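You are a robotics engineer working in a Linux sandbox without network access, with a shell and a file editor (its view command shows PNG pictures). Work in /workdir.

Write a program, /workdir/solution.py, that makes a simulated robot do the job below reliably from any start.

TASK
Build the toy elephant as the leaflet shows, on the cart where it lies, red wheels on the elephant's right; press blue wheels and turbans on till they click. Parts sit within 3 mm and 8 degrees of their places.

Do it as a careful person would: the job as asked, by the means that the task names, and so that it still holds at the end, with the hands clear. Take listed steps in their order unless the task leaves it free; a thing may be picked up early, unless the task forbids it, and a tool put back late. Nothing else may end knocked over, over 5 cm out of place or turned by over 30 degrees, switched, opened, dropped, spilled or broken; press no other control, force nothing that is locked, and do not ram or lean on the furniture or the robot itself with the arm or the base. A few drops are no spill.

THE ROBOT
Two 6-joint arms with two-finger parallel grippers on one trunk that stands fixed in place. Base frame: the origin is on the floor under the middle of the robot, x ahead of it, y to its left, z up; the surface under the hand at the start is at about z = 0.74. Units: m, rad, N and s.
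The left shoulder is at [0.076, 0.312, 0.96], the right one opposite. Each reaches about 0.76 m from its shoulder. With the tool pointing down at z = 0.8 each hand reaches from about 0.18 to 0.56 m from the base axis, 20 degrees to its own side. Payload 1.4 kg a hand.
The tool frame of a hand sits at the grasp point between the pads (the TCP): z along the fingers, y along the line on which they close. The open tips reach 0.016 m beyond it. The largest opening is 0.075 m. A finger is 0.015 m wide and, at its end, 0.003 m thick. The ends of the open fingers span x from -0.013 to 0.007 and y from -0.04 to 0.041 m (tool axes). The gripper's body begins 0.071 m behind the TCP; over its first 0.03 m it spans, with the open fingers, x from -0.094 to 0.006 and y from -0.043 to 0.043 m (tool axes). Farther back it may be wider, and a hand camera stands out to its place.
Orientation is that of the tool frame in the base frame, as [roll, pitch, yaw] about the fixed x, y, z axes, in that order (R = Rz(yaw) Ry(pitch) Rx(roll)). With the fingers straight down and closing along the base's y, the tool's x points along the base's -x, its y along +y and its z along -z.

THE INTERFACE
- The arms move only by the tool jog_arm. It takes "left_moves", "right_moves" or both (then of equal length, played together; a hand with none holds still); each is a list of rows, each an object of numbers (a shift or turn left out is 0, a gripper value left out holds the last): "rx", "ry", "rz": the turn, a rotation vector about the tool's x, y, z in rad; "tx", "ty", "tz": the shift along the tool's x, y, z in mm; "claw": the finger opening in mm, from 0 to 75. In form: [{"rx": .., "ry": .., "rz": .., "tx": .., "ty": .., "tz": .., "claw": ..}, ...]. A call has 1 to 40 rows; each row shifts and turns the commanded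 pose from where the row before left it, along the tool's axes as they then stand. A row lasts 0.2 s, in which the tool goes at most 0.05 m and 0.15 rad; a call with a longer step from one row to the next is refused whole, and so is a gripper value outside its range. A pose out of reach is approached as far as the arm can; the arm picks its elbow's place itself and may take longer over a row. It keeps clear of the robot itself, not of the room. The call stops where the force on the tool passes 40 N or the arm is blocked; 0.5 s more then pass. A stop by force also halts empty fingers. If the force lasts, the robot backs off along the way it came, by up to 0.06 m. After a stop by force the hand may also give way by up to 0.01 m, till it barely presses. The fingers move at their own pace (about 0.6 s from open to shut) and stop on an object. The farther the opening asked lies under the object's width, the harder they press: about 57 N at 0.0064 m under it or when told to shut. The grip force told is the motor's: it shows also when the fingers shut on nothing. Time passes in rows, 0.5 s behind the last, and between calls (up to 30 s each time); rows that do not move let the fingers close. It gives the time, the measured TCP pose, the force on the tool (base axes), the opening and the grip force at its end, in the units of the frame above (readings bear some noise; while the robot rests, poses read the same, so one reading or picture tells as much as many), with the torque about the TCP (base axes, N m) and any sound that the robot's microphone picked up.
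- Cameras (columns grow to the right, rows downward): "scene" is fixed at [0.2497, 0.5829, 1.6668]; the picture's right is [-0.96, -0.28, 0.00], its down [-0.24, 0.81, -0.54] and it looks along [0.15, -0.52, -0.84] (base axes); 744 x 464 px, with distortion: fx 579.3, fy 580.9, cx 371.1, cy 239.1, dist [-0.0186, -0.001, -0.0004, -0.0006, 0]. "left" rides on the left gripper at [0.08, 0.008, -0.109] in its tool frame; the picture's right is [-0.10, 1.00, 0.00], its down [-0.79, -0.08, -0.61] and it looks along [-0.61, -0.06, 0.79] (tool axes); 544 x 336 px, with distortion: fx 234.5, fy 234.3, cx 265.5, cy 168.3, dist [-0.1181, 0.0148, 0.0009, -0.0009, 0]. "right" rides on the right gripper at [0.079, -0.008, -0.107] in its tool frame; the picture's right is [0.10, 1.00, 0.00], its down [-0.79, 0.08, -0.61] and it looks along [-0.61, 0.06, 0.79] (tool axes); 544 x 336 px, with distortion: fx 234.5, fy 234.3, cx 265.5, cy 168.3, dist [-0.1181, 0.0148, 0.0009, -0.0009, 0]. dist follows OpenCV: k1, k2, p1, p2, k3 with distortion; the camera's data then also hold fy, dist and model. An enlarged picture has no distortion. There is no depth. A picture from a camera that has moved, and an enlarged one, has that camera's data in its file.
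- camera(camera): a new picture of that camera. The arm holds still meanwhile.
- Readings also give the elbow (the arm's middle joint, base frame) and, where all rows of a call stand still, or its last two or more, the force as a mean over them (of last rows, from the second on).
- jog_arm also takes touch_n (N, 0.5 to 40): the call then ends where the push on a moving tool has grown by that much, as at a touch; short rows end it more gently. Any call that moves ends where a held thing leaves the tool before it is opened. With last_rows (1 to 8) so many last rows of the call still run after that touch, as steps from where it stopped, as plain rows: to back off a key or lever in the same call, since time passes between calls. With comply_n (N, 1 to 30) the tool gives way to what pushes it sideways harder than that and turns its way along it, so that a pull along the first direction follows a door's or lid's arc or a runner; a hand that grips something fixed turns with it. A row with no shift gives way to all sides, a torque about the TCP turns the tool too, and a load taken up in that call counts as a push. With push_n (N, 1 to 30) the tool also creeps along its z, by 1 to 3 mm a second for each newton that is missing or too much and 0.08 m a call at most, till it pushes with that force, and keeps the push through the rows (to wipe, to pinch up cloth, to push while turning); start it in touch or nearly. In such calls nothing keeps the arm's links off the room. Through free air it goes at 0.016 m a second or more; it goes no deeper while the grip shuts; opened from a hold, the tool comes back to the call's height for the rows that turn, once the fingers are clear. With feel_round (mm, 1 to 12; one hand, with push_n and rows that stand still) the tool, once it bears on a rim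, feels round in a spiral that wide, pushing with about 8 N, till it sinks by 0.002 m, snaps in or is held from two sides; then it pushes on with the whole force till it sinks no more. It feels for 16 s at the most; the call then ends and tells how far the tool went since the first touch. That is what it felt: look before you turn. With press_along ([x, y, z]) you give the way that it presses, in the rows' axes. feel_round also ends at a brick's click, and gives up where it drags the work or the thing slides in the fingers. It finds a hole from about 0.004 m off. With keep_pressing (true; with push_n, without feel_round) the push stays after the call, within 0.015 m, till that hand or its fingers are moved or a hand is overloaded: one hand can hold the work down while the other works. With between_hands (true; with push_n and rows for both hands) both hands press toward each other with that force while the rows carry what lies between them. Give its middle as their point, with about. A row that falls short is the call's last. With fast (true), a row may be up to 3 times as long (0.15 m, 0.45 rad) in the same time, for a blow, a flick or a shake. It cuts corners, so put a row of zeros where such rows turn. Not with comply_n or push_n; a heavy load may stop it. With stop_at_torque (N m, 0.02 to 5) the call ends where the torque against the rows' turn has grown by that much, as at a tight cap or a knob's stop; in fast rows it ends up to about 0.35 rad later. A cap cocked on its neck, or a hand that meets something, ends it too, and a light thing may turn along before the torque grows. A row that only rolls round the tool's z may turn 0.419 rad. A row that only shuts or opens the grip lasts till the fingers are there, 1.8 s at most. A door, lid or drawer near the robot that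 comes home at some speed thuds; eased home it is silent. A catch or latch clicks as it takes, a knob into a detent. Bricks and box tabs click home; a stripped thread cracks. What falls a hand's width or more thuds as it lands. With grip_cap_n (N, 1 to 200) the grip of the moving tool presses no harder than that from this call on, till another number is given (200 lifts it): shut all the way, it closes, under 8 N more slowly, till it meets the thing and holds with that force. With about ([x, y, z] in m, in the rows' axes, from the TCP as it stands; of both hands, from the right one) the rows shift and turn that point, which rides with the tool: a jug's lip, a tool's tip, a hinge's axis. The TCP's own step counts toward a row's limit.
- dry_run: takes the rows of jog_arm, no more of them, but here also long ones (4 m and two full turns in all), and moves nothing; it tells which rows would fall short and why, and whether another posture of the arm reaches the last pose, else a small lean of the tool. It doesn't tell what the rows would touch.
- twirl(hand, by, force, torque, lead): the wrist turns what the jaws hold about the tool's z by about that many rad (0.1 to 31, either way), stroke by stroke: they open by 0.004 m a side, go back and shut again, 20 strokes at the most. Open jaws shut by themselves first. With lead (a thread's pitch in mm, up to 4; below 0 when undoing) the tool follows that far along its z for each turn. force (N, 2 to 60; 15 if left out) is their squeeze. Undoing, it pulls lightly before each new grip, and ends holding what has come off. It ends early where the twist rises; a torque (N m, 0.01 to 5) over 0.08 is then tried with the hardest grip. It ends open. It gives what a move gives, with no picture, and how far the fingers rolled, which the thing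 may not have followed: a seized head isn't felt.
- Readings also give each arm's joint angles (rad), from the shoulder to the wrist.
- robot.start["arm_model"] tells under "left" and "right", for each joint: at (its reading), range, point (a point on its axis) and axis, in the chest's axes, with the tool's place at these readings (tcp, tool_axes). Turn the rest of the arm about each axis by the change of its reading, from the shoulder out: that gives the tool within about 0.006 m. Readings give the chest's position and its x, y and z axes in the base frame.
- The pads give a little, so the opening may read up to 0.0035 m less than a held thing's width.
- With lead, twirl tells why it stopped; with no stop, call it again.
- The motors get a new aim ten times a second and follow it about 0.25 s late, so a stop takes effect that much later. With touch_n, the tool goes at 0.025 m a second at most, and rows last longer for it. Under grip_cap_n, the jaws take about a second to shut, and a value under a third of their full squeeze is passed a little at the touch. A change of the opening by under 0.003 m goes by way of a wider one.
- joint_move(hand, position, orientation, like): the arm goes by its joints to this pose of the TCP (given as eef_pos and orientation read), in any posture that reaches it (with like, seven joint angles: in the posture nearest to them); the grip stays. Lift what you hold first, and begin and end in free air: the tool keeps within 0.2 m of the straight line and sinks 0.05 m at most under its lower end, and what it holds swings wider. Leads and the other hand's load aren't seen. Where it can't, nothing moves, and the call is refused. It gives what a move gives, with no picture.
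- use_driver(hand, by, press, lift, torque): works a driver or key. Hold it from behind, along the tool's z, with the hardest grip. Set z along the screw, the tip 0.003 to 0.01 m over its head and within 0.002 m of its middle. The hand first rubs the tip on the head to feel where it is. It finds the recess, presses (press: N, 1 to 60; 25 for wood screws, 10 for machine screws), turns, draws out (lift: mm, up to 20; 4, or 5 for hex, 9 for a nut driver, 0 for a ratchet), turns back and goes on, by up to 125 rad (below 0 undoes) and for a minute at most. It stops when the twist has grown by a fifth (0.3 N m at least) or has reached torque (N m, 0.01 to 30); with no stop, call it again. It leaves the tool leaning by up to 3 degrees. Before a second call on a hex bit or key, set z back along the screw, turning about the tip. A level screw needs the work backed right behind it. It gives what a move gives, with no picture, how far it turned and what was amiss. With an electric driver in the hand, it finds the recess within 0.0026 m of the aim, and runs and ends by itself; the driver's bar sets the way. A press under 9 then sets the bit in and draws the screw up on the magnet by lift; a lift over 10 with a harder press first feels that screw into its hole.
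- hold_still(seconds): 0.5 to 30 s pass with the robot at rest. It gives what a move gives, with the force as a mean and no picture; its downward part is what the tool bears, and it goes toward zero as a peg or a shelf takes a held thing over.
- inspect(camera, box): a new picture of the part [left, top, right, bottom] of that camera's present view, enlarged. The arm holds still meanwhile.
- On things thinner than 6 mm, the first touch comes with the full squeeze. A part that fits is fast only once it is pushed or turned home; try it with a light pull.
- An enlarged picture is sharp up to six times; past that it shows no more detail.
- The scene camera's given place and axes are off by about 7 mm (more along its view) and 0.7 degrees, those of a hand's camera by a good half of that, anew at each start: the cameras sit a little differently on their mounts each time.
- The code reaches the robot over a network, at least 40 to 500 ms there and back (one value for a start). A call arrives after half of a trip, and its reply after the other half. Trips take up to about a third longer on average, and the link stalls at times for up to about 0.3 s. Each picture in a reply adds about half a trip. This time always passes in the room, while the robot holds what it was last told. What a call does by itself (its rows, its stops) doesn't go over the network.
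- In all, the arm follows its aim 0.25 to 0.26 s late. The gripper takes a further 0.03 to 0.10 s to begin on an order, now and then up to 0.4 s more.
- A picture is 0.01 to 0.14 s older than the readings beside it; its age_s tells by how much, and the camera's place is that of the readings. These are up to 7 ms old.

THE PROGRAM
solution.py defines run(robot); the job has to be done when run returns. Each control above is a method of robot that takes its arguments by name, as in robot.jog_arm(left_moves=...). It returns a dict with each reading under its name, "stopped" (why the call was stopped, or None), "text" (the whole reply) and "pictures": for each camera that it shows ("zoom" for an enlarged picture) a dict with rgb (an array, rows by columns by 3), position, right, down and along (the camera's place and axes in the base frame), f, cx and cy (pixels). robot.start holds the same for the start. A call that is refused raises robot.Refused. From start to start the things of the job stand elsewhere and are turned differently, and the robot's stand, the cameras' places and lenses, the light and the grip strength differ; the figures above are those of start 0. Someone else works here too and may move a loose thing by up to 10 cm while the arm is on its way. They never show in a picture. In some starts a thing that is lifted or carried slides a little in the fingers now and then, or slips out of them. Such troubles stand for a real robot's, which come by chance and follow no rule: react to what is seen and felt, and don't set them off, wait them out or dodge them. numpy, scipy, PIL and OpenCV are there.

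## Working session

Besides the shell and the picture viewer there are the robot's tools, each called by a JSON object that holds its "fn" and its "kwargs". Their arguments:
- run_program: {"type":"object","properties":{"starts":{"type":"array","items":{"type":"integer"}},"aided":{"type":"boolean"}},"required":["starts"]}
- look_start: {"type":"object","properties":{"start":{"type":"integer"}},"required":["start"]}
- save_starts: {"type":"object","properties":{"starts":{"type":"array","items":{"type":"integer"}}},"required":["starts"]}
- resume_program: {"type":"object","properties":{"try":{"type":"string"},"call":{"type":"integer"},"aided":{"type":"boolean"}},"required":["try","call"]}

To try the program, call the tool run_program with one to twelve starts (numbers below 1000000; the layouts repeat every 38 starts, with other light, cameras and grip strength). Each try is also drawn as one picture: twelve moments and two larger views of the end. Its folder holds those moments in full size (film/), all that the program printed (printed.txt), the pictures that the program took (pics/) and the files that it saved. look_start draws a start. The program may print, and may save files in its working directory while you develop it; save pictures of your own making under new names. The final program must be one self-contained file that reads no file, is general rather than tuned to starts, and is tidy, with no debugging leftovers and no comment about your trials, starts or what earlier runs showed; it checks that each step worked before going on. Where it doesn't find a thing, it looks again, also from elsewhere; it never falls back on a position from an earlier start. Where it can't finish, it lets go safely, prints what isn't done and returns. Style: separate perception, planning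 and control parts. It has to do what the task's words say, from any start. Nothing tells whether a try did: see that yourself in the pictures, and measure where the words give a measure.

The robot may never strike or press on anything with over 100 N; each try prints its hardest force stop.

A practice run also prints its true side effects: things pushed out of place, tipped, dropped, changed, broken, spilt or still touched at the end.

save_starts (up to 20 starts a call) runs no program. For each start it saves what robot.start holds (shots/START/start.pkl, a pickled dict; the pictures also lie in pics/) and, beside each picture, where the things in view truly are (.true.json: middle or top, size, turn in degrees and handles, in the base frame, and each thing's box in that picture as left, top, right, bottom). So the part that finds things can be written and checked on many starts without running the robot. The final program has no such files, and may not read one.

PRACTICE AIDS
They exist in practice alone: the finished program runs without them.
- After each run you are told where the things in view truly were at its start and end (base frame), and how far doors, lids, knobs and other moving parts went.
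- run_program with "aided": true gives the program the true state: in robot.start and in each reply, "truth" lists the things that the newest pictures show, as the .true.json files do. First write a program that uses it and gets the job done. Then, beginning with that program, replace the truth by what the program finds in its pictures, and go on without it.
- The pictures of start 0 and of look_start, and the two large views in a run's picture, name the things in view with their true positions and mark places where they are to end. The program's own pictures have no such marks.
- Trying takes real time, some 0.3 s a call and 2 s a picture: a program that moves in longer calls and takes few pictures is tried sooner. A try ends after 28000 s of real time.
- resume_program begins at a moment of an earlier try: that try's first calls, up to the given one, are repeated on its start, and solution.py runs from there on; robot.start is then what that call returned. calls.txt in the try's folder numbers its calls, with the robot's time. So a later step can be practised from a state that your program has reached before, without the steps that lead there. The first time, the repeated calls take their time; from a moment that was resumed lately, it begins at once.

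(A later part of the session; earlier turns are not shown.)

```bash
cd /workdir && cat src/d_*.py src/e_*.py
```

```text
# ======================================================================
# Perception: pictures, and the edges of known shapes in them
# ======================================================================

def tone(rgb):
    """Colours as hue (three numbers) and brightness, scaled so that 1 is a usual misjudgement."""
    rgb = np.asarray(rgb, np.float32) + np.float32(6)
    size = np.sqrt(np.einsum("...i,...i", rgb, rgb))[..., None]
    return np.concatenate([rgb * (8 / size), 2 * np.log(size + 10)], -1)


def dot(a, b):
    return np.einsum("...i,...i", a, b)


def shades(colour):
    """The tone of each colour in full light, and the way from there to its tone in deep shade."""
    lit = tone(colour)
    return np.stack([lit, tone(0.22 * colour + 11) - lit], -2)


def likeness(inner, outer, *due_shades):
    """From 0 to 1: how well the tones on two sides of a line fit the shades that are due there."""
    def nearest(seen, lit, way):
        return lit + way * np.clip(dot(seen - lit, way) / (dot(way, way) + 0.01), 0, 1)[..., None]

    inner_due, outer_due = (nearest(seen, due[..., 0, :], due[..., 1, :]) for seen, due in zip((inner, outer), due_shades))
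    step, due, miss = outer - inner, outer_due - inner_due, inner - inner_due
    both, size = np.maximum(dot(step, due), 0), np.maximum(dot(due, due), 0.2)
    aligned = both * both / (size * (dot(step, step) + 0.02))
    return aligned * np.minimum(1.6 * both / size, 1) / (1 + (dot(miss, miss) / 4) ** 2)


def lookup(image, pixels):
    """The image's values at an array (a, b, 2) of pixel positions."""
    return cv2.remap(image, np.ascontiguousarray(pixels, np.float32), None, cv2.INTER_LINEAR,
                     borderMode=cv2.BORDER_REPLICATE)


class Picture:
    """One picture with its lens; `mount` is the frame of the camera that took it."""

    def __init__(self, data, mount):
        self.mount = mount
        self.rgb = np.asarray(data["rgb"], np.float32)
        self.size = np.array(self.rgb.shape[1::-1])
        self.focal = np.array([data["f"], data.get("fy", data["f"])])
        self.middle = np.array([data["cx"], data["cy"]]) - 0.5
        self.lens = data.get("dist")
        self.gain = None
        self.tones = {}

    def project(self, points):
        """Pixels of points given in the camera's axes."""
        depth = np.maximum(points[..., 2], 1e-3)
        x, y = points[..., 0] / depth, points[..., 1] / depth
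        if self.lens is not None:
            k1, k2, p1, p2 = self.lens[:4]
            x, y = np.clip(x, -5, 5), np.clip(y, -5, 5)
            r = x * x + y * y
            k = 1 + r * (k1 + r * k2)
            x, y = x * k + 2 * p1 * x * y + p2 * (r + 2 * x * x), y * k + 2 * p2 * x * y + p1 * (r + 2 * y * y)
        return np.stack([x, y], -1) * self.focal + self.middle

    def rays(self, pixels):
        """Unit directions, in the camera's axes, through these pixels."""
        rays = np.c_[(pixels - self.middle) / self.focal, np.ones(len(pixels))]
        for _ in range(0 if self.lens is None else 12):
            rays[:, :2] += (pixels - self.project(rays)) / self.focal
        return unit(rays)

    def contains(self, pixels, border=3):
        return ((pixels > border) & (pixels < self.size - 1 - border)).all(-1)

    def toned(self, blur):
        level = int(np.clip(round(2 * np.log2(max(blur, 0.1))), -1, 7))
        if level not in self.tones:
            self.tones[level] = tone(cv2.GaussianBlur(self.rgb, (0, 0), 2 ** (level / 2)))
        return self.tones[level]

    def sight(self, pixels):
        """Directions through these pixels in the base frame."""
        return self.rays(np.asarray(pixels, float)) @ self.mount.pose[:3, :3].T

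    def tinted(self, paint):
        """For each pixel from 0 to 1: how clearly its hue departs from the table's toward this paint's."""
        table, due = tone(COLOURS[[PAINT["table"], paint]] * self.gain)[:, :3]
        hue, way = self.toned(0.7)[..., :3] - table, unit(due - table)
        along = hue @ way
        strong = along > min(0.45 * norm(due - table), 0.5 + 0.2 * norm(due - table))
        return strong * np.clip((along / np.sqrt(dot(hue, hue) + 1e-6) - 0.92) / 0.08, 0, 1)


class Stage:
    """Shapes at given poses, as a camera at the pose `eye` would see them."""

    def __init__(self, picture, eye, placed):
        self.picture, self.eye, self.placed = picture, eye, placed
        self.solids = [(owner, solid, T @ solid.T) for owner, (shape, T) in enumerate(placed) for solid in shape]
        centres = np.array([apply(T, solid.centre) for shape, T in placed for solid in shape]) - eye[:3, 3]
        sine = np.array([solid.radius for _, solid, _ in self.solids]) / np.linalg.norm(centres, axis=1)
        self.toward, self.cone = unit(centres), np.where(sine < 1, np.sqrt(np.abs(1 - sine ** 2)), -1)

    def trace(self, rays):
        """For each ray: the index of the shape that it meets (-1: none), the colour there and the distance."""
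        origin, count = self.eye[:3, 3], len(rays)
        depth, owners = np.full(count, np.inf), np.full(count, -1)
        paints, upward = np.full(count, PAINT["table"]), np.ones(count)
        near = self.toward @ rays.T > self.cone[:, None]
        for k in np.flatnonzero(near.any(1)):
            owner, solid, T = self.solids[k]
            i = np.flatnonzero(near[k])
            local = rays[i] @ T[:3, :3]
            t, normal, paint = solid.hit((origin - T[:3, 3]) @ T[:3, :3], local)
            first = t < depth[i]
            i, normal = i[first], normal[first]
            depth[i], owners[i], paints[i] = t[first], owner, paint[first]
            upward[i] = -(normal @ T[2, :3]) * np.sign(dot(normal, local[first]))
        return owners, COLOURS[paints] * np.interp(upward, (-1, 0, 0.7, 1), (0.35, 0.6, 0.92, 1))[:, None], depth

    def cast(self, rays):
        return self.trace(rays)[:2]

    def depths(self, rays):
        return self.trace(rays)[2]

    def expose(self):
        """Estimates the picture's brightness and colour cast."""
        picture = self.picture
        grid = np.stack(np.meshgrid(*(np.linspace(0.04, 0.96, n) for n in (22, 14))), -1) * picture.size
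        owners, due = self.cast(picture.rays(grid.reshape(-1, 2)) @ self.eye[:3, :3].T)
        seen = lookup(picture.rgb, grid).reshape(-1, 3)
        ratio = np.log((seen + 3) / (due + 3))
        plain = (due.min(1) > 55) & (seen.max(1) < 250) & (np.ptp(ratio, axis=1) < 0.4)
        if plain.sum() < 12:
            picture.gain = np.ones(3)
            return
        level = ratio[plain].mean(1)
        alike = np.abs(level[:, None] - level) < 0.25
        picture.gain = np.exp(np.median(ratio[plain][alike[(alike.sum(1) * np.exp(-level ** 2)).argmax()]], 0))

    def outlines(self, wanted, most=160):
        """The visible edges of the shapes with these indices: {index: Outline}."""
        picture, origin, to_camera = self.picture, self.eye[:3, 3], inv(self.eye)
        if picture.gain is None:
            self.expose()
        points, ways, owners = [], [], []
        for k, (owner, solid, T) in enumerate(self.solids):
            if owner in wanted:
                centre = apply(to_camera @ self.placed[owner][1], solid.centre)
                pixel = max(norm(centre), 80) / picture.focal[0]
                if self.cone[k] > 0.8 and not picture.contains(picture.project(centre), -2.5 * solid.radius / pixel):
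                    continue
                p, w = solid.edges((origin - T[:3, 3]) @ T[:3, :3], max(3 * pixel, min(solid.radius / 14, 9 * pixel)))
                points.append(apply(T, p))
                ways.append(w @ T[:3, :3].T)
                owners.append(np.full(len(p), owner))
        if not points:
            return {}
        points, ways, owners = np.vstack(points), np.vstack(ways), np.concatenate(owners)
        across = np.cross(unit(points - origin), ways)
        keep = picture.contains(picture.project(apply(to_camera, points)), 4) & (dot(across, across) > 0.06)
        points, across, owners = points[keep], unit(across[keep]), owners[keep]

        def beside(offset):
            met, colour = self.cast(unit(np.vstack([points - offset * across, points + offset * across]) - origin))
            return met.reshape(2, -1), shades(np.minimum(colour * picture.gain, 255)).reshape(2, -1, 2, 4)

        met, close = beside(0.02)
        contrast = np.linalg.norm(close[0, :, 0] - close[1, :, 0], axis=1)
        swap = met[0] != owners
        across[swap] *= -1
        close[:, swap] = close[::-1, swap]
        keep = (contrast > 0.45) & (met == owners).any(0)
        points, across, owners, close, contrast = points[keep], across[keep], owners[keep], close[:, keep], contrast[keep]
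        _, far = beside(1.7 * np.linalg.norm(points - origin, axis=1)[:, None] / picture.focal[0])
        clean = np.linalg.norm((far - close)[:, :, 0], axis=2).max(0) < 0.5 * contrast
        found = {}
        for owner in wanted:
            i = np.flatnonzero(clean & (owners == owner))
            if len(i) >= 6:
                i = i[np.linspace(0, len(i) - 1, min(len(i), most)).astype(int)]
                found[owner] = Outline(picture, self.eye, self.placed[owner][1], points[i], across[i], far[:, i])
        return found


class Outline:
    """Points on the edges of one shape, as predicted for one picture, and the picture's edges near them."""

    MODEL_ERROR = np.r_[[0.12] * 3, [0.0015] * 3] ** 2

    def __init__(self, picture, eye, T, points, across, due):
        self.picture, self.eye, self.T, self.points, self.due = picture, eye, T, points, due
        seen = apply(inv(eye), points)
        self.pixels = picture.project(seen)
        rates = np.stack([picture.project(seen + 0.01 * axis) - self.pixels for axis in eye[:3, :3]], -1) / 0.01
        along = unit(np.einsum("nij,nj->ni", rates, np.cross(across, points - eye[:3, 3])))
        normal = along[:, ::-1] * [1, -1]
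        self.normal = normal * np.sign(np.einsum("ni,nij,nj->n", normal, rates, across))[:, None]
        slope = np.einsum("ni,nij->nj", self.normal, rates)
        self.jacobian = np.hstack([slope, np.cross(points - T[:3, 3], slope)])
        self.scale = float(np.median(np.linalg.norm(slope, axis=1)))
        self.noise = np.hypot(0.35, 0.14 * self.scale)
        self.support = 0.0

    def doubt(self, covariance):
        """How many pixels the edges may be off, given the covariance of the shape's pose."""
        return float(np.sqrt(max(np.percentile(dot(self.jacobian @ covariance, self.jacobian), 90), 0)))

    def rate(self, steps, pivot, reach, most=90):
        """How well the picture fits after each of these nudges about `pivot`, to within `reach` pixels."""
        i = np.linspace(0, len(self.points) - 1, min(len(self.points), most)).astype(int)
        R = Rotation.from_rotvec(steps[:, 3:]).as_matrix().transpose(0, 2, 1) @ self.eye[:3, :3]
        seen = (self.points[i] - pivot) @ R + ((steps[:, :3] + pivot - self.eye[:3, 3]) @ self.eye[:3, :3])[:, None]
        pixels, side = self.picture.project(seen), self.normal[i] * reach
        tones = self.picture.toned(0.4 * reach)
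        return likeness(lookup(tones, pixels - side), lookup(tones, pixels + side), *self.due[:, i]).mean(1)

    def search(self, reach):
        """Finds the likeliest edges within `reach` pixels across each predicted one."""
        offsets = np.arange(-int(reach) - 3, int(reach) + 4)
        lines = self.pixels[:, None] + offsets[:, None] * self.normal[:, None]
        along = self.normal[:, None, ::-1] * [1, -1]
        profile = sum(lookup(self.picture.rgb, lines + k * along) for k in (-1, 0, 1)) / 3
        tones = tone(profile)
        score = likeness(tones[:, :-4], tones[:, 4:], *self.due[:, :, None])
        slope = profile[:, 2:] - profile[:, :-2]
        way = unit(profile[:, 4:] - profile[:, :-4])
        before, here, after = dot(slope[:, :-2], way), dot(slope[:, 1:-1], way), dot(slope[:, 2:], way)
        score = score * ((here > before) & (here >= after))
        score *= np.sqrt(np.clip(here / (np.max(here * (score > 0.5 * score.max(1)[:, None]), 1)[:, None] + 1e-6), 0, 1))
        place = offsets[2:-2] + np.clip(0.5 * (after - before) / np.maximum(2 * here - before - after, 1e-6), -0.5, 0.5)
        best = np.argsort(-score, axis=1)[:, :3]
        self.scores, self.offsets = np.take_along_axis(score, best, 1), np.take_along_axis(place, best, 1)

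    def evidence(self, step, width):
        """Information matrix and gradient for the shape's pose, after it has been nudged by `step`."""
        miss = self.offsets - (self.jacobian @ step)[:, None]
        width = max(width, 1.8 * self.noise)
        fit = self.scores ** 2 * np.exp(-0.5 * (miss / width) ** 2)
        weight = fit / (fit.sum(1)[:, None] + 0.06)
        self.weights = weight.sum(1)
        self.misses = (weight * miss).sum(1) / (self.weights + 1e-9)
        self.support = float(self.weights.mean())
        glare = np.tanh(self.due[0, :, 0, 3] - self.due[1, :, 0, 3])
        J = np.c_[self.jacobian, glare]
        weighted = J.T * self.weights / (1.1 * width) ** 2
        H, b = weighted @ J, weighted @ self.misses
        share = H[:6, 6] / (H[6, 6] + 1 / 0.3 ** 2)
        H, b = H[:6, :6] - np.outer(share, H[6, :6]), b[:6] - share * b[6]
        soften = np.linalg.inv(np.eye(6) + H * self.MODEL_ERROR)
        return soften @ H, soften @ b


def best_nudge(outlines, pivot, covariance, tries=400):
    """A coarse search for the common nudge about `pivot` that lays these outlines on their pictures."""
    random = np.random.default_rng(0)
    weights = np.sqrt([len(o.points) for o in outlines])
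    middle, most = np.zeros(6), max(20, 200 // len(outlines))
    for _ in range(6):
        steps = np.vstack([middle, random.multivariate_normal(middle, 1.5 * covariance, tries, check_valid="ignore")])
        score = 0
        for o, weight in zip(outlines, weights / weights.sum()):
            lever = carry(o.T[:3, 3] - pivot)
            reach = np.clip(0.5 * o.doubt(lever @ covariance @ lever.T), 1.5, max(2.5, 4 * o.scale))
            score = score + weight * o.rate(steps, pivot, reach, most)
        elite = steps[np.argsort(-score)[:tries // 20]]
        middle = elite[:4].mean(0)
        covariance = 0.7 * (elite - middle).T @ (elite - middle) / len(elite) + 0.1 * covariance
    return elite[0], float(score.max())


def carry(lever):
    """Turns a nudge about one point into the same nudge about a point `lever` away."""
    M = np.eye(6)
    M[:3, 3:] = [[0, lever[2], -lever[1]], [-lever[2], 0, lever[0]], [lever[1], -lever[0], 0]]
    return M


# ======================================================================
# Perception: one Gaussian belief over cameras, arms and parts
# ======================================================================

def variances(shift, angle):
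    """A pose covariance from spreads in mm and degrees (one number each, or one for each axis)."""
    return np.diag(np.r_[np.ones(3) * shift, np.ones(3) * angle * DEG] ** 2)


def both_turned(R):
    M = np.zeros((6, 6))
    M[:3, :3] = M[3:, 3:] = R
    return M


class Fixed:
    """Something whose pose in its parent is known."""

    def __init__(self, T, parent=None, shape=None):
        self.T, self.parent, self.shape = T, parent, shape

    def locate(self, x):
        """The pose in the base frame for the correction x, and its derivative."""
        return self.mounted(self.T, x)[:2]

    def mounted(self, T, x):
        if self.parent is None:
            return T, np.zeros((6, len(x))), np.eye(3)
        above, J = self.parent.locate(x)
        T = above @ T
        return T, carry(T[:3, 3] - above[:3, 3]) @ J, above[:3, :3]

    @property
    def pose(self):
        return self.T if self.parent is None else self.parent.pose @ self.T


class Frame(Fixed):
    """Something whose pose in its parent is being estimated."""

    def __init__(self, belief, T, covariance, parent=None, shape=None):
        super().__init__(T, parent, shape)
        self.belief, self.slots = belief, belief.enrol(self, covariance)

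    def put(self, T, covariance, parent):
        self.T, self.parent = T, parent
        self.belief.reset(self.slots, covariance)

    def hand_to(self, parent, covariance):
        """Makes it ride on another frame from where it is now."""
        self.put(inv(parent.pose) @ self.pose, covariance, parent)

    def loosen(self, covariance):
        self.belief.P[self.slots, self.slots] += covariance

    def locate(self, x):
        T, J, axes = self.mounted(nudged(self.T, x[self.slots]), x)
        J[:, self.slots] = both_turned(axes)
        return T, J

    def accept(self, x):
        self.T = nudged(self.T, x[self.slots])


class Linkage:
    """The end of an arm: where its joints are read to be, corrected by the errors being estimated.

    These are, six numbers each: the joints' offsets, the pose of the arm's base, the joints' give under load,
    and their play, which changes with every move.
    """

    LIKELY = np.r_[np.zeros(9), np.array([0, -0.85, 0, 0, 0.04, 0.03, 0.3, 0.4, 0]) * DEG, np.zeros(6)]
    SPREAD = np.r_[np.array([0.6, 0.6, 0.7, 2.3, 1.6, 2.5]) * DEG, 9, 3, 3,
                   np.array([0.25, 0.35, 0.1, 0, 0.02, 0.08, 0.15, 0.2, 0, 0.06, 0.035, 0.045, 0.08, 0.08, 0.08]) * DEG]
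    BACKLASH = np.array([0.11, 0.02, 0, 0.02, 0.03, 0.04]) * DEG
    DROOP = np.array([0, 0, 0, 0.08, 0.1, 0]) * DEG

    def __init__(self, belief, kinematics):
        self.belief, self.kinematics = belief, kinematics
        self.errors, self.slots = self.LIKELY.copy(), belief.enrol(self, np.diag(self.SPREAD ** 2))
        self.q, self.load, self.slack, self.memo = np.zeros(6), np.zeros(6), np.zeros(6), None

    def read(self, q, sense):
        """Takes new joint readings; `sense` tells which way each joint last turned."""
        kept = np.exp(-np.abs(q - self.q).max() / DEG)
        play = np.arange(self.slots.stop - 6, self.slots.stop)
        self.errors[18:] *= kept
        self.belief.P[play] *= kept
        self.belief.P[:, play] *= kept
        self.belief.P[play, play] += (1 - kept ** 2) * self.SPREAD[18:] ** 2
        self.q, self.load, self.slack, self.memo = q, self.kinematics.gravity(q), -self.BACKLASH * sense, None

    def base(self, errors):
        return shifted(turn(errors[9:12], self.kinematics.base), errors[6:9])

    def bend(self, errors, load):
        return errors[:6] + errors[12:18] * load + errors[18:] + self.DROOP * np.tanh(load / 0.05)

    def evaluate(self, errors):
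        if self.memo is None or not np.array_equal(self.memo[0], errors):
            q, base = self.q + self.slack + self.bend(errors, self.load), self.base(errors)
            T, J = base @ self.kinematics.forward(q), both_turned(base[:3, :3]) @ self.kinematics.jacobian(q)
            self.memo = errors.copy(), T, np.hstack([J, carry(T[:3, 3] - self.kinematics.base), J * self.load, J])
        return self.memo[1:]

    def locate(self, x):
        J = np.zeros((6, len(x)))
        T, J[:, self.slots] = self.evaluate(self.errors + x[self.slots])
        return T, J

    def accept(self, x):
        self.errors = self.errors + x[self.slots]

    @property
    def pose(self):
        return self.evaluate(self.errors)[0]


class Belief:
    """An iterated Kalman filter whose measurements are the edges of known shapes in pictures."""

    def __init__(self):
        self.P, self.members = np.zeros((0, 0)), []

    def enrol(self, member, covariance):
        slots = slice(len(self.P), len(self.P) + len(covariance))
        self.members.append(member)
        self.P = np.pad(self.P, (0, len(covariance)))
        self.reset(slots, covariance)
        return slots

    def reset(self, slots, covariance):
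        self.P[slots], self.P[:, slots] = 0, 0
        self.P[slots, slots] = covariance

    def between(self, frame, other, x=None):
        """Both poses, and how `frame` moves as seen from `other` (in base axes) with the correction."""
        x = np.zeros(len(self.P)) if x is None else x
        (T, J), (eye, eye_J) = frame.locate(x), other.locate(x)
        return T, eye, J - carry(T[:3, 3] - eye[:3, 3]) @ eye_J

    def doubt(self, frame, other):
        J = self.between(frame, other)[2]
        return J @ self.P @ J.T

    def solve(self, x, factors):
        """The best correction and its covariance, given (derivative, information, gradient) triples at x."""
        H = sum(J.T @ info @ J for J, info, _ in factors)
        b = sum(J.T @ pull for J, _, pull in factors) + H @ x
        used = np.flatnonzero(H.any(0))
        gain = self.P[:, used] @ np.linalg.inv(np.eye(len(used)) + H[np.ix_(used, used)] @ self.P[np.ix_(used, used)])
        P = self.P - gain @ H[used] @ self.P
        return gain @ b[used], (P + P.T) / 2

    def predict(self, pictures, present, wanted, x):
        """(frame, outline, derivative) for each of the wanted frames that each picture should show."""
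        placed = [(frame.shape, frame.locate(x)[0]) for frame in present]
        indices = [present.index(frame) for frame in wanted]
        views = []
        for picture in pictures:
            for i, outline in Stage(picture, picture.mount.locate(x)[0], placed).outlines(indices).items():
                views.append((present[i], outline, self.between(present[i], picture.mount, x)[2]))
        return views

    def roughly(self, picture, present, group, x, P):
        """A factor from a coarse search for a group of frames that move as one, or None if not called for."""
        views = self.predict([picture], present, group, x)
        if not views:
            return None
        _, main, J = max(views, key=lambda view: len(view[1].points))
        if main.doubt(J @ P @ J.T) < max(2.5, 1.2 * main.scale):
            return None
        pivot = main.T[:3, 3]
        step, score = best_nudge([o for _, o, _ in views], pivot, J @ P @ J.T)
        slopes = np.vstack([o.jacobian @ carry(o.T[:3, 3] - pivot) / (1.5 + 0.5 * o.scale) for _, o, _ in views])
        info = 6 * slopes.T @ slopes / len(slopes)
        return (J, info, info @ (step + J @ x)) if score > 0.12 else None

    def fit(self, pictures, present, wanted, searches=()):
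        """Fits the pictures without changing the belief; `searches` lists (picture, frames) for coarse searches."""
        x, P, hints, views = np.zeros(len(self.P)), self.P, [], []
        for picture, group in searches:
            hint = self.roughly(picture, present, group, x, P)
            if hint is not None:
                hints.append(hint)
                x, P = self.solve(0 * x, hints)
        for _ in range(4):
            views = self.predict(pictures, present, wanted, x)
            if not views:
                return Fit(0 * x, self.P.copy(), views)
            start, widths = x, [min(o.doubt(J @ P @ J.T), 10) + o.noise for _, o, J in views]
            for (_, o, _), width in zip(views, widths):
                o.search(3 * width + 2)
            for shrink in (1.5, 1, 0.7, 0.45, 0.3, 0.2, 0.1):
                x, P = self.solve(x, [(J, *o.evidence(J @ (x - start), shrink * width))
                                      for (_, o, J), width in zip(views, widths)])
            moved = np.outer(x - start, x - start)
            if max(o.doubt(J @ moved @ J.T) / (1 + 0.5 * o.scale) for _, o, J in views) < 1.5:
                break
            P = P + 0.1 * moved
        sound = [(J, *o.evidence(J @ (x - start), 0)) for _, o, J in views if o.support > 0.38]
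        return Fit(*self.solve(x, sound), views) if sound else Fit(0 * x, self.P.copy(), views)

    def adopt(self, fit):
        self.P = fit.P
        for member in self.members:
            member.accept(fit.x)


class Fit:
    def __init__(self, x, P, views):
        self.x, self.P, self.views = x, P, views

    def outlines(self, *frames):
        return [o for frame, o, _ in self.views if frame in frames]

    def count(self, *frames):
        return sum(len(o.points) for o in self.outlines(*frames))

    def support(self, *frames):
        """The share of these frames' predicted edges that the pictures bear out."""
        return sum(o.weights.sum() for o in self.outlines(*frames)) / max(self.count(*frames), 1)

    def best_support(self, frame):
        """The same for the one picture that bears the frame out best."""
        return max((o.weights.sum() / (len(o.points) + 5) for o in self.outlines(frame)), default=0)
```

```bash
cd /workdir && cat src/f_*.py src/h_*.py
```

```text
# ======================================================================
# Perception: the hands, the cameras and the parts, and how to find them
# ======================================================================

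SEEN = 0.48
ON_TABLE = variances((1, 1, 0.05), (0.1, 0.1, 3))
SLIGHTLY = variances(0.15, 0.2)


def camera_pose(data):
    u, _, v = np.linalg.svd(np.column_stack([data["right"], data["down"], data["along"]]))
    return pose(1000 * np.array(data["position"]), u @ v)


def tool_reading(reply, hand):
    return pose(1000 * np.array(reply[hand + "_eef_pos"]),
                Rotation.from_euler("xyz", reply[hand + "_orientation"]).as_matrix())


class Body(list):
    """(shape, pose) pairs; `misread` takes them to where the robot's own readings put them."""

    def __init__(self, pieces, misread=pose()):
        super().__init__(pieces)
        self.misread = misread


class Camera(Frame):
    def __init__(self, robot, name, belief, T, covariance, parent=None):
        super().__init__(belief, T, covariance, parent)
        self.robot, self.name = robot, name
        self.first = Picture(robot.start["pictures"][name], self)

    def shoot(self):
        return Picture(self.robot.camera(camera=self.name)["pictures"][self.name], self)

    def box(self, point, radius):
        """The part of the view that holds this ball, or None if it lies outside."""
        seen, size = apply(inv(self.pose), point), self.first.size
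        middle = self.first.project(seen)
        if seen[2] < 30 or not self.first.contains(middle):
            return None
        half = np.clip(radius * self.first.focal[0] / seen[2] / size[1], 1 / 12, 1 / 2) * size
        middle = np.clip(middle, half, size - half)
        return [int(round(v)) for v in (*(middle - half), *(middle + half))]

    def zoom(self, point, radius):
        box = self.box(point, radius)
        return box and Picture(self.robot.inspect(camera=self.name, box=box)["pictures"]["zoom"], self)


class Hand(Frame):
    """The true tool frame of an arm, with all that rides on it."""

    def __init__(self, robot, name, belief):
        self.name, self.kinematics = name, Kinematics(name)
        self.linkage = Linkage(belief, self.kinematics)
        super().__init__(belief, pose((0.4, 0, -1)), variances(0.4, 0.1), self.linkage, hand_shape(SIDE[name]))
        mount = inv(tool_reading(robot.start, name)) @ camera_pose(robot.start["pictures"][name])
        self.camera = Camera(robot, name, belief, mount, variances(3.2, 0.25), self)
        self.fingers = [Fixed(pose(), self, shape) for shape in FINGERS.values()]
        self.links = [Fixed(pose(), None, shape) for shape in LINKS]
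        self.opening, self.held = 75.0, None

    def read(self, q, sense, opening):
        self.linkage.read(q, sense)
        self.opening = opening
        for finger, side in zip(self.fingers, FINGERS):
            finger.T = pose(side * opening / 2 * Y)
        for link, T in zip(self.links, self.link_poses(q)):
            link.T = T

    def joints(self, T):
        """About what the joints read when the tool is truly at this pose, or at each of these."""
        errors = self.linkage.errors
        return self.kinematics.inverse(inv(self.linkage.base(errors)) @ T @ inv(self.T)) - errors[:6]

    def exact_joints(self, T):
        q, linkage = self.joints(T), self.linkage
        return q + linkage.errors[:6] - linkage.bend(linkage.errors, self.kinematics.gravity(q)) - linkage.slack

    def tool_at(self, q):
        errors = self.linkage.errors
        return self.linkage.base(errors) @ self.kinematics.forward(q + errors[:6]) @ self.T

    def margin(self, T):
        return self.kinematics.margin(self.joints(T))

    def link_poses(self, q):
        errors = self.linkage.errors
        points = apply(self.linkage.base(errors), self.kinematics.chain(q + errors[:6])[1])
        return [pose(a, pointing(b - a)) for a, b in zip(points[1:4], points[2:5])]

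    def body(self, T, opening, laden=False):
        """The fingers, the hand, the arm's links and, if `laden`, the held part, with the tool at T."""
        q = self.joints(T)
        fingers = [(shape, T @ pose(side * opening / 2 * Y)) for side, shape in FINGERS.items()]
        load = [(self.held.kind.hulls, T @ self.held.T)] if laden and self.held else []
        return Body([*fingers, (self.shape, T), *zip(LINKS, self.link_poses(q)), *load], self.kinematics.forward(q) @ inv(T))


class Holder(Fixed):
    def __init__(self, bench, shape):
        super().__init__(pose(), bench, shape)
        self.points = surface_points(shape, 4)


class Part(Frame):
    def __init__(self, belief, kind, parent, T=None, covariance=ON_TABLE):
        super().__init__(belief, pose() if T is None else T, covariance, parent, kind.shape)
        self.kind, self.points, self.known, self.site = kind, kind.points, T is not None, None

    @property
    def centre(self):
        return apply(self.pose, self.kind.centre)


class World:
    """All that is believed about the room. The frame `bench` carries the holders and whatever lies on the table."""

    def __init__(self, robot):
        belief = self.belief = Belief()
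        self.hands = {name: Hand(robot, name, belief) for name in HANDS}
        self.scene = Camera(robot, "scene", belief, camera_pose(robot.start["pictures"]["scene"]), variances(7, 0.6))
        self.bench = Frame(belief, pose(), variances(0, 0))
        self.holders = [Holder(self.bench, shape) for shape in holder_shapes()]
        self.leaflet = Fixed(pose(), self.bench, [LEAFLET])
        self.cart = Part(belief, CART, self.bench, pose(), variances((0.5, 0.5, 0.05), (0.05, 0.05, 0.4)))
        self.parts = [Part(belief, kind, self.bench, T, variances((0.5, 0.5, 0.2), 0.7)) for kind, T in RACKED]
        self.parts += [Part(belief, kind, self.bench) for kind in LOOSE_KINDS]

    def things(self):
        return [*self.holders, self.cart, *(part for part in self.parts if part.known)]

    def present(self):
        arms = [frame for hand in self.hands.values() for frame in (hand, *hand.fingers, *hand.links)]
        return [*self.things(), self.leaflet, *arms]

    def other(self, hand):
        return next(other for other in self.hands.values() if other is not hand)

    def part_at(self, site):
        """The part that fills a site; the cart is the base of all."""
        return self.cart if site is None else next((part for part in self.parts if part.site is site), None)

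    def unfit(self, part):
        """Counts a part as a spare one again."""
        part.hand_to(self.bench, 4 * SLIGHTLY)
        part.site = None

    def lose(self, part):
        self.unfit(part)
        part.known = False

    def lies_loose(self, thing):
        return thing in self.parts and thing.parent is self.bench and thing.kind in LOOSE_KINDS

    def free_racks(self, kind):
        return [T for racked, T in RACKED if racked is kind and all(
            norm(gap(part.pose, self.bench.pose @ T)[:3]) > 30
            for part in self.parts if part.known and part.parent is self.bench)]

    def goal(self, site):
        """Where the part of a site belongs, as the toy stands now."""
        base = self.part_at(site.base)
        return (self.goal(site.base) if base is None else base.pose) @ site.T

    def stage(self, picture):
        stage = Stage(picture, picture.mount.pose, [(frame.shape, frame.pose) for frame in self.present()])
        if picture.gain is None:
            stage.expose()
        return stage

    def in_sight(self, camera, part):
        """The share of a part that a camera should see."""
        if camera.box(part.centre, 1) is None:
            return 0.0
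        points, present = part.kind.points, self.present()
        rays = unit(apply(part.pose, points[::len(points) // 40]) - camera.pose[:3, 3])
        stage = Stage(None, camera.pose, [(frame.shape, frame.pose) for frame in present])
        return float(np.mean(stage.cast(rays)[0] == present.index(part)))

    def family(self, part):
        """A part with all that has been fitted to it."""
        return [part, *(kin for child in self.parts if child.parent is part for kin in self.family(child))]

    def fit(self, pictures, sought=()):
        """Fits all known things; the sought ones may be well off, and are searched for in the first picture."""
        things = self.things()
        steady = [thing for thing in things if thing not in sought and not isinstance(thing.parent, Hand)]
        searches = [(picture, steady) for picture in pictures] + [(pictures[0], sought)]
        return self.belief.fit(pictures, self.present(), things, searches)

    def observe(self, pictures):
        fit = self.fit(pictures)
        if any(o.support > SEEN and len(o.points) > 25 for _, o, _ in fit.views):
            self.belief.adopt(fit)
        return fit

    def follow(self, part, pictures, strays, wary=False):
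        """Refits a part, allowing it the least of these covariances that explains the pictures; is it there?

        If `wary`, only the first is believed, and only where no other explains them better.
        """
        if not pictures:
            return False
        prior, family, fits = self.belief.P.copy(), self.family(part), []
        for stray in strays:
            part.loosen(stray)
            fit = self.fit(pictures, family)
            self.belief.P = prior.copy()
            if not fits or fit.support(*family) > fits[-1].support(*family) + 0.03:
                fits.append(fit)
        if fits[-1].best_support(part) < SEEN or (wary and len(fits) > 1):
            return False
        self.belief.adopt(fits[-1])
        return True

    def find_bench(self, picture):
        """Searches a picture for the cart and the racks around it."""
        spots, rated = np.array(list(product(np.arange(-50, 50, 8), repeat=2))), []
        for middle in product(np.arange(300, 601, 100), np.arange(-200, 301, 100)):
            self.bench.put(pose((*middle, TABLE)), variances(0, 0), None)
            picture.gain = None
            outlines = self.stage(picture).outlines(range(len(self.things()))).values()
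            steps = np.c_[spots, np.zeros((len(spots), 4))]
            scores = sum((o.rate(steps, o.T[:3, 3], 2 + 3 * o.scale, 30) for o in outlines), np.zeros(len(steps)))
            rated.append((scores.max(), *(middle + spots[scores.argmax()])))
        for _, x, y in sorted(rated, reverse=True)[:3]:
            self.bench.put(pose((x, y, TABLE)), variances((12, 12, 1), (0.1, 0.1, 2)), None)
            picture.gain = None
            fit = self.fit([picture])
            if fit.support(*self.things()) > SEEN and fit.count(*self.things()) > 150:
                self.belief.adopt(fit)
                return True
        return False

    def find_fingers(self, hand):
        """Finds how a hand's camera sits from the fingers in its view."""
        picture = hand.camera.zoom(hand.pose[:3, 3], 25 + hand.opening / 3)
        fit = self.belief.fit([picture], self.present(), hand.fingers, [(picture, hand.fingers)])
        if fit.support(*hand.fingers) > SEEN:
            self.belief.adopt(fit)
        return fit.support(*hand.fingers) > SEEN

    def patches(self, picture, kind):
        """Patches of a kind's paint that no known thing explains: (place on the bench, rays), likeliest first."""
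        stage, eye = self.stage(picture), picture.mount.pose[:3, 3]
        tint = np.max([picture.tinted(paint) for paint in kind.paints], 0)
        rows, columns = np.nonzero(tint)
        rays = picture.sight(np.c_[columns, rows])
        height = apply(self.bench.pose @ kind.rests[0][0], kind.centre)[2]
        distances = (height - eye[2]) / np.minimum(rays[:, 2], -0.01)
        spots = apply(inv(self.bench.pose), eye + rays * distances[:, None])[:, :2]
        free = ((WORK_AREA[0] < spots) & (spots < WORK_AREA[1])).all(1)
        free[free] = stage.cast(rays[free])[0] < 0
        mask = np.zeros(tint.shape, np.uint8)
        mask[rows[free], columns[free]] = 1
        mask &= cv2.blur(mask.astype(np.float32), (3, 3)) > 0.5
        labels = (cv2.connectedComponents(cv2.dilate(mask, np.ones((5, 5))))[1] * mask)[rows, columns]
        found = []
        for label in np.flatnonzero(np.bincount(labels, minlength=1)[1:] >= 8) + 1:
            i = np.flatnonzero(labels == label)
            size = norm(distances[i]) / picture.focal[0] / kind.radius
            if 0.2 < size < 3.5:
                thin, long = np.linalg.eigvalsh(np.cov(rows[i], columns[i])) + 0.1
                merit = 3 * tint[rows[i], columns[i]].mean() - abs(np.log(size)) - 0.3 * np.log(long / thin)
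                found.append((merit, spots[i].mean(0), rays[i[::len(i) // 60 + 1]]))
        return [(spot, rays) for _, spot, rays in sorted(found, key=lambda item: -item[0])]

    def guesses(self, part, picture, spot, rests):
        """Poses on the bench near a spot in which the part would best fit a picture, with their scores."""
        self.stage(picture)
        kind, bench, rated = part.kind, self.bench.pose, []
        near = [(thing.shape, thing.pose) for thing in self.present()]
        reach = 3 + 0.2 * kind.radius
        for rest, period in rests:
            for yaw in np.arange(0, period - 0.01, 22.5 * DEG):
                T = bench @ pose((*spot, 0), rz(yaw)) @ rest
                outline = Stage(picture, picture.mount.pose, [(part.shape, T), *near]).outlines([0], 80).get(0)
                if outline is not None and len(outline.points) > 25:
                    pivot = apply(T, kind.centre)
                    spin = 10 if period > 1 else 0
                    step, score = best_nudge([outline], pivot, variances((reach, reach, 0), (0, 0, spin)), 120)
                    rated.append((score, inv(bench) @ shifted(turn(step[3:], pivot) @ T, step[:3])))
        return sorted(rated, key=lambda item: -item[0])

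    def find(self, part, picture, rests, most=4):
        """Looks for a part in a wide picture, and makes sure of it in an enlarged one."""
        camera, kind = picture.mount, part.kind
        part.known = False
        for spot, rays in self.patches(picture, kind)[:most]:
            close = camera.zoom(apply(self.bench.pose @ pose((*spot, 0)) @ rests[0][0], kind.centre), kind.radius + 20)
            tried = []
            for score, T in self.guesses(part, close, spot, rests)[:3] if close else ():
                if score > 0.2:
                    part.put(T, 4 * ON_TABLE, self.bench)
                    part.known = True
                    if np.mean(self.stage(picture).cast(rays)[0] >= 0) > 0.55:
                        tried.append((self.fit([close]), T))
                    part.known = False
            fit, T = max(tried, key=lambda item: item[0].best_support(part), default=(None, None))
            if fit is not None and fit.best_support(part) > SEEN:
                part.put(T, 4 * ON_TABLE, self.bench)
                part.known = True
                self.belief.adopt(fit)
                return True
        return False


# ======================================================================
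# Control: the soft arms, moved by the belief
# ======================================================================

class Setback(Exception):
    """A step went wrong, and may be tried again."""


class Arm:
    """Turns joint targets into rows. Rows only shift the motors' aim, so that aim is tracked here.

    The aim leads the joints by their sag, by their friction, and by what they give under a wanted force.
    """

    STIFFNESS = np.array([80, 80, 80, 10, 10, 10]) * 1e3
    FRICTION, LOAD_FRICTION = np.array([0.15, 0.11, 0.15, 0.22, 0.26, 0.24]) * DEG, 0.027 * DEG
    REVERSAL, MOST_SAG = 0.25 * DEG, 3 * DEG

    def __init__(self, hand, reply):
        self.hand, self.kinematics = hand, hand.kinematics
        self.sense, self.give = np.zeros(6), np.zeros(6)
        self.read(reply)
        self.restart()

    def read(self, reply):
        self.q = self.latest = self.kinematics.inverse(tool_reading(reply, self.hand.name))
        self.urge = np.zeros(6)
        self.hand.read(self.q, self.sense, 1000 * reply[self.hand.name + "_gripper_width"])

    def restart(self):
        """Takes the aim from where the arm is, when rows were cut short."""
        self.aim, self.expected, self.sag = self.kinematics.forward(self.q + self.give), self.q, np.zeros(6)

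    def learn(self, gain, blocked=None):
        """Puts the miss of the last move down to sag, except along a direction that may be blocked."""
        miss = gain * (self.q - self.expected)
        if blocked is not None:
            J = self.kinematics.jacobian(self.q)
            miss = miss - np.linalg.solve(J, np.r_[blocked * (blocked @ J[:3] @ miss), 0, 0, 0])
        sag = np.clip(self.sag - miss, -self.MOST_SAG, self.MOST_SAG)
        self.expected, self.sag = self.expected + self.sag - sag, sag

    def rows(self, targets, force=(0, 0, 0)):
        """Rows through these joint targets, while the tool's push changes evenly to `force`."""
        gives = np.linspace(self.give, force @ self.kinematics.jacobian(targets[-1])[:3] / self.STIFFNESS, len(targets) + 1)
        friction = self.FRICTION + self.LOAD_FRICTION * np.abs(self.kinematics.gravity(targets[-1]))
        rows = []
        for q, self.give in zip(targets, gives[1:]):
            self.sense, self.urge = np.clip([self.sense, self.urge] + (q - self.latest) / self.REVERSAL, -1, 1)
            self.expected = self.latest = q
            aim = self.kinematics.forward(self.kinematics.limited(q + self.sag + friction * self.urge + self.give, 0))
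            start, step = self.aim, gap(aim, self.aim)
            count = int(max(norm(step[:3]) / 45, norm(step[3:]) / 0.14)) + 1
            for share in np.arange(1, count + 1) / count:
                local = inv(self.aim) @ nudged(start, share * step)
                shift, spin = local[:3, 3].round(1), rotvec(local[:3, :3])
                self.aim = self.aim @ pose(shift, rot(spin))
                rows.append(dict(zip(("tx", "ty", "tz", "rx", "ry", "rz"), map(float, (*shift, *spin)))))
        return rows


class Drive:
    """Moves the hands to true poses, and listens for clicks."""

    def __init__(self, robot, world):
        self.robot, self.reply, self.clicks = robot, robot.start, 0
        self.arms = {hand: Arm(hand, robot.start) for hand in world.hands.values()}

    def play(self, moves, **options):
        """Plays {hand: rows} together."""
        length = max(map(len, moves.values()))
        for first in range(0, length, 40):
            rows = {hand.name + "_moves": (rows + [{}] * (length - len(rows)))[first:first + 40]
                    for hand, rows in moves.items()}
            try:
                reply = self.reply = self.robot.jog_arm(**rows, **options)
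            except self.robot.Refused as refusal:
                reply = dict(self.reply, heard=None, stopped=f"a move was refused ({refusal})")
            self.clicks += any(sound in str(reply.get("heard")) for sound in ("click", "snap"))
            for arm in self.arms.values():
                arm.read(reply)
            if reply["stopped"] or "out of reach" in reply["text"]:
                for hand in moves:
                    self.arms[hand].restart()
                raise Setback(reply["stopped"] or "the arm fell short")

    def move(self, hand, targets, force=(0, 0, 0)):
        self.play({hand: self.arms[hand].rows(targets, force)})

    def run(self, hand, path):
        """Runs along joint angles through free air, slowly at both ends."""
        arm = self.arms[hand]
        corners = np.array([arm.expected, *path])
        marks = np.cumsum([0] + [arm.kinematics.sweep(a, b) + 1e-6 for a, b in zip(corners, corners[1:])])
        stops = [0]
        while stops[-1] < marks[-1]:
            stops.append(stops[-1] + min(6 + 0.5 * stops[-1], 4 + 0.3 * (marks[-1] - stops[-1]), 30 if hand.held else 45))
        self.move(hand, np.column_stack([np.interp(stops[1:], marks, angles) for angles in corners.T]))
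        arm.learn(0.5)

    def slide(self, hand, start, end, pace=5):
        """Moves along a straight line, by `pace` in each row."""
        step = gap(end, start)
        shares = evenly(0, 1, pace / (norm(step[:3]) + 60 * norm(step[3:]) + 1e-6))[1:]
        self.move(hand, [hand.exact_joints(nudged(start, share * step)) for share in shares])

    def settle(self, hand, T, tolerance, point=(0, 0, 7), loose=(0, 0, 0)):
        """Goes to a pose in free air till a point of the tool is within tolerance, or thrice that along `loose`.

        Every move scatters a little, so the tolerance grows from one try to the next.
        """
        for leeway in np.arange(1, 3, 0.2):
            miss = apply(T, point) - apply(hand.pose, point)
            if norm(miss - np.multiply(loose, miss @ loose) * 2 / 3) < leeway * tolerance and norm(gap(T, hand.pose)[3:]) < DEG:
                return
            self.slide(hand, hand.pose, T)
            self.arms[hand].learn(0.3)
        if norm(gap(T, hand.pose)[:3]) > 4:
            raise Setback("the hand doesn't get to its pose")

    def push(self, pushes, rows=3):
        """Holds each hand at a pose while it pushes with a force: {hand: (pose, force)}."""
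        self.play({hand: self.arms[hand].rows([hand.exact_joints(T)] * rows, force) for hand, (T, force) in pushes.items()})

    def relax(self, *hands):
        """Lets the hands rest where they are, pushing on nothing."""
        rows = 2 + int(max(np.abs(self.arms[hand].give).max() for hand in hands) / 0.03)
        self.push({hand: (hand.pose, (0, 0, 0)) for hand in hands}, rows)

    def grip(self, hand, opening, force=200):
        self.play({hand: [{"claw": float(np.clip(opening, 0, 75))}, {}]}, grip_cap_n=force)
```

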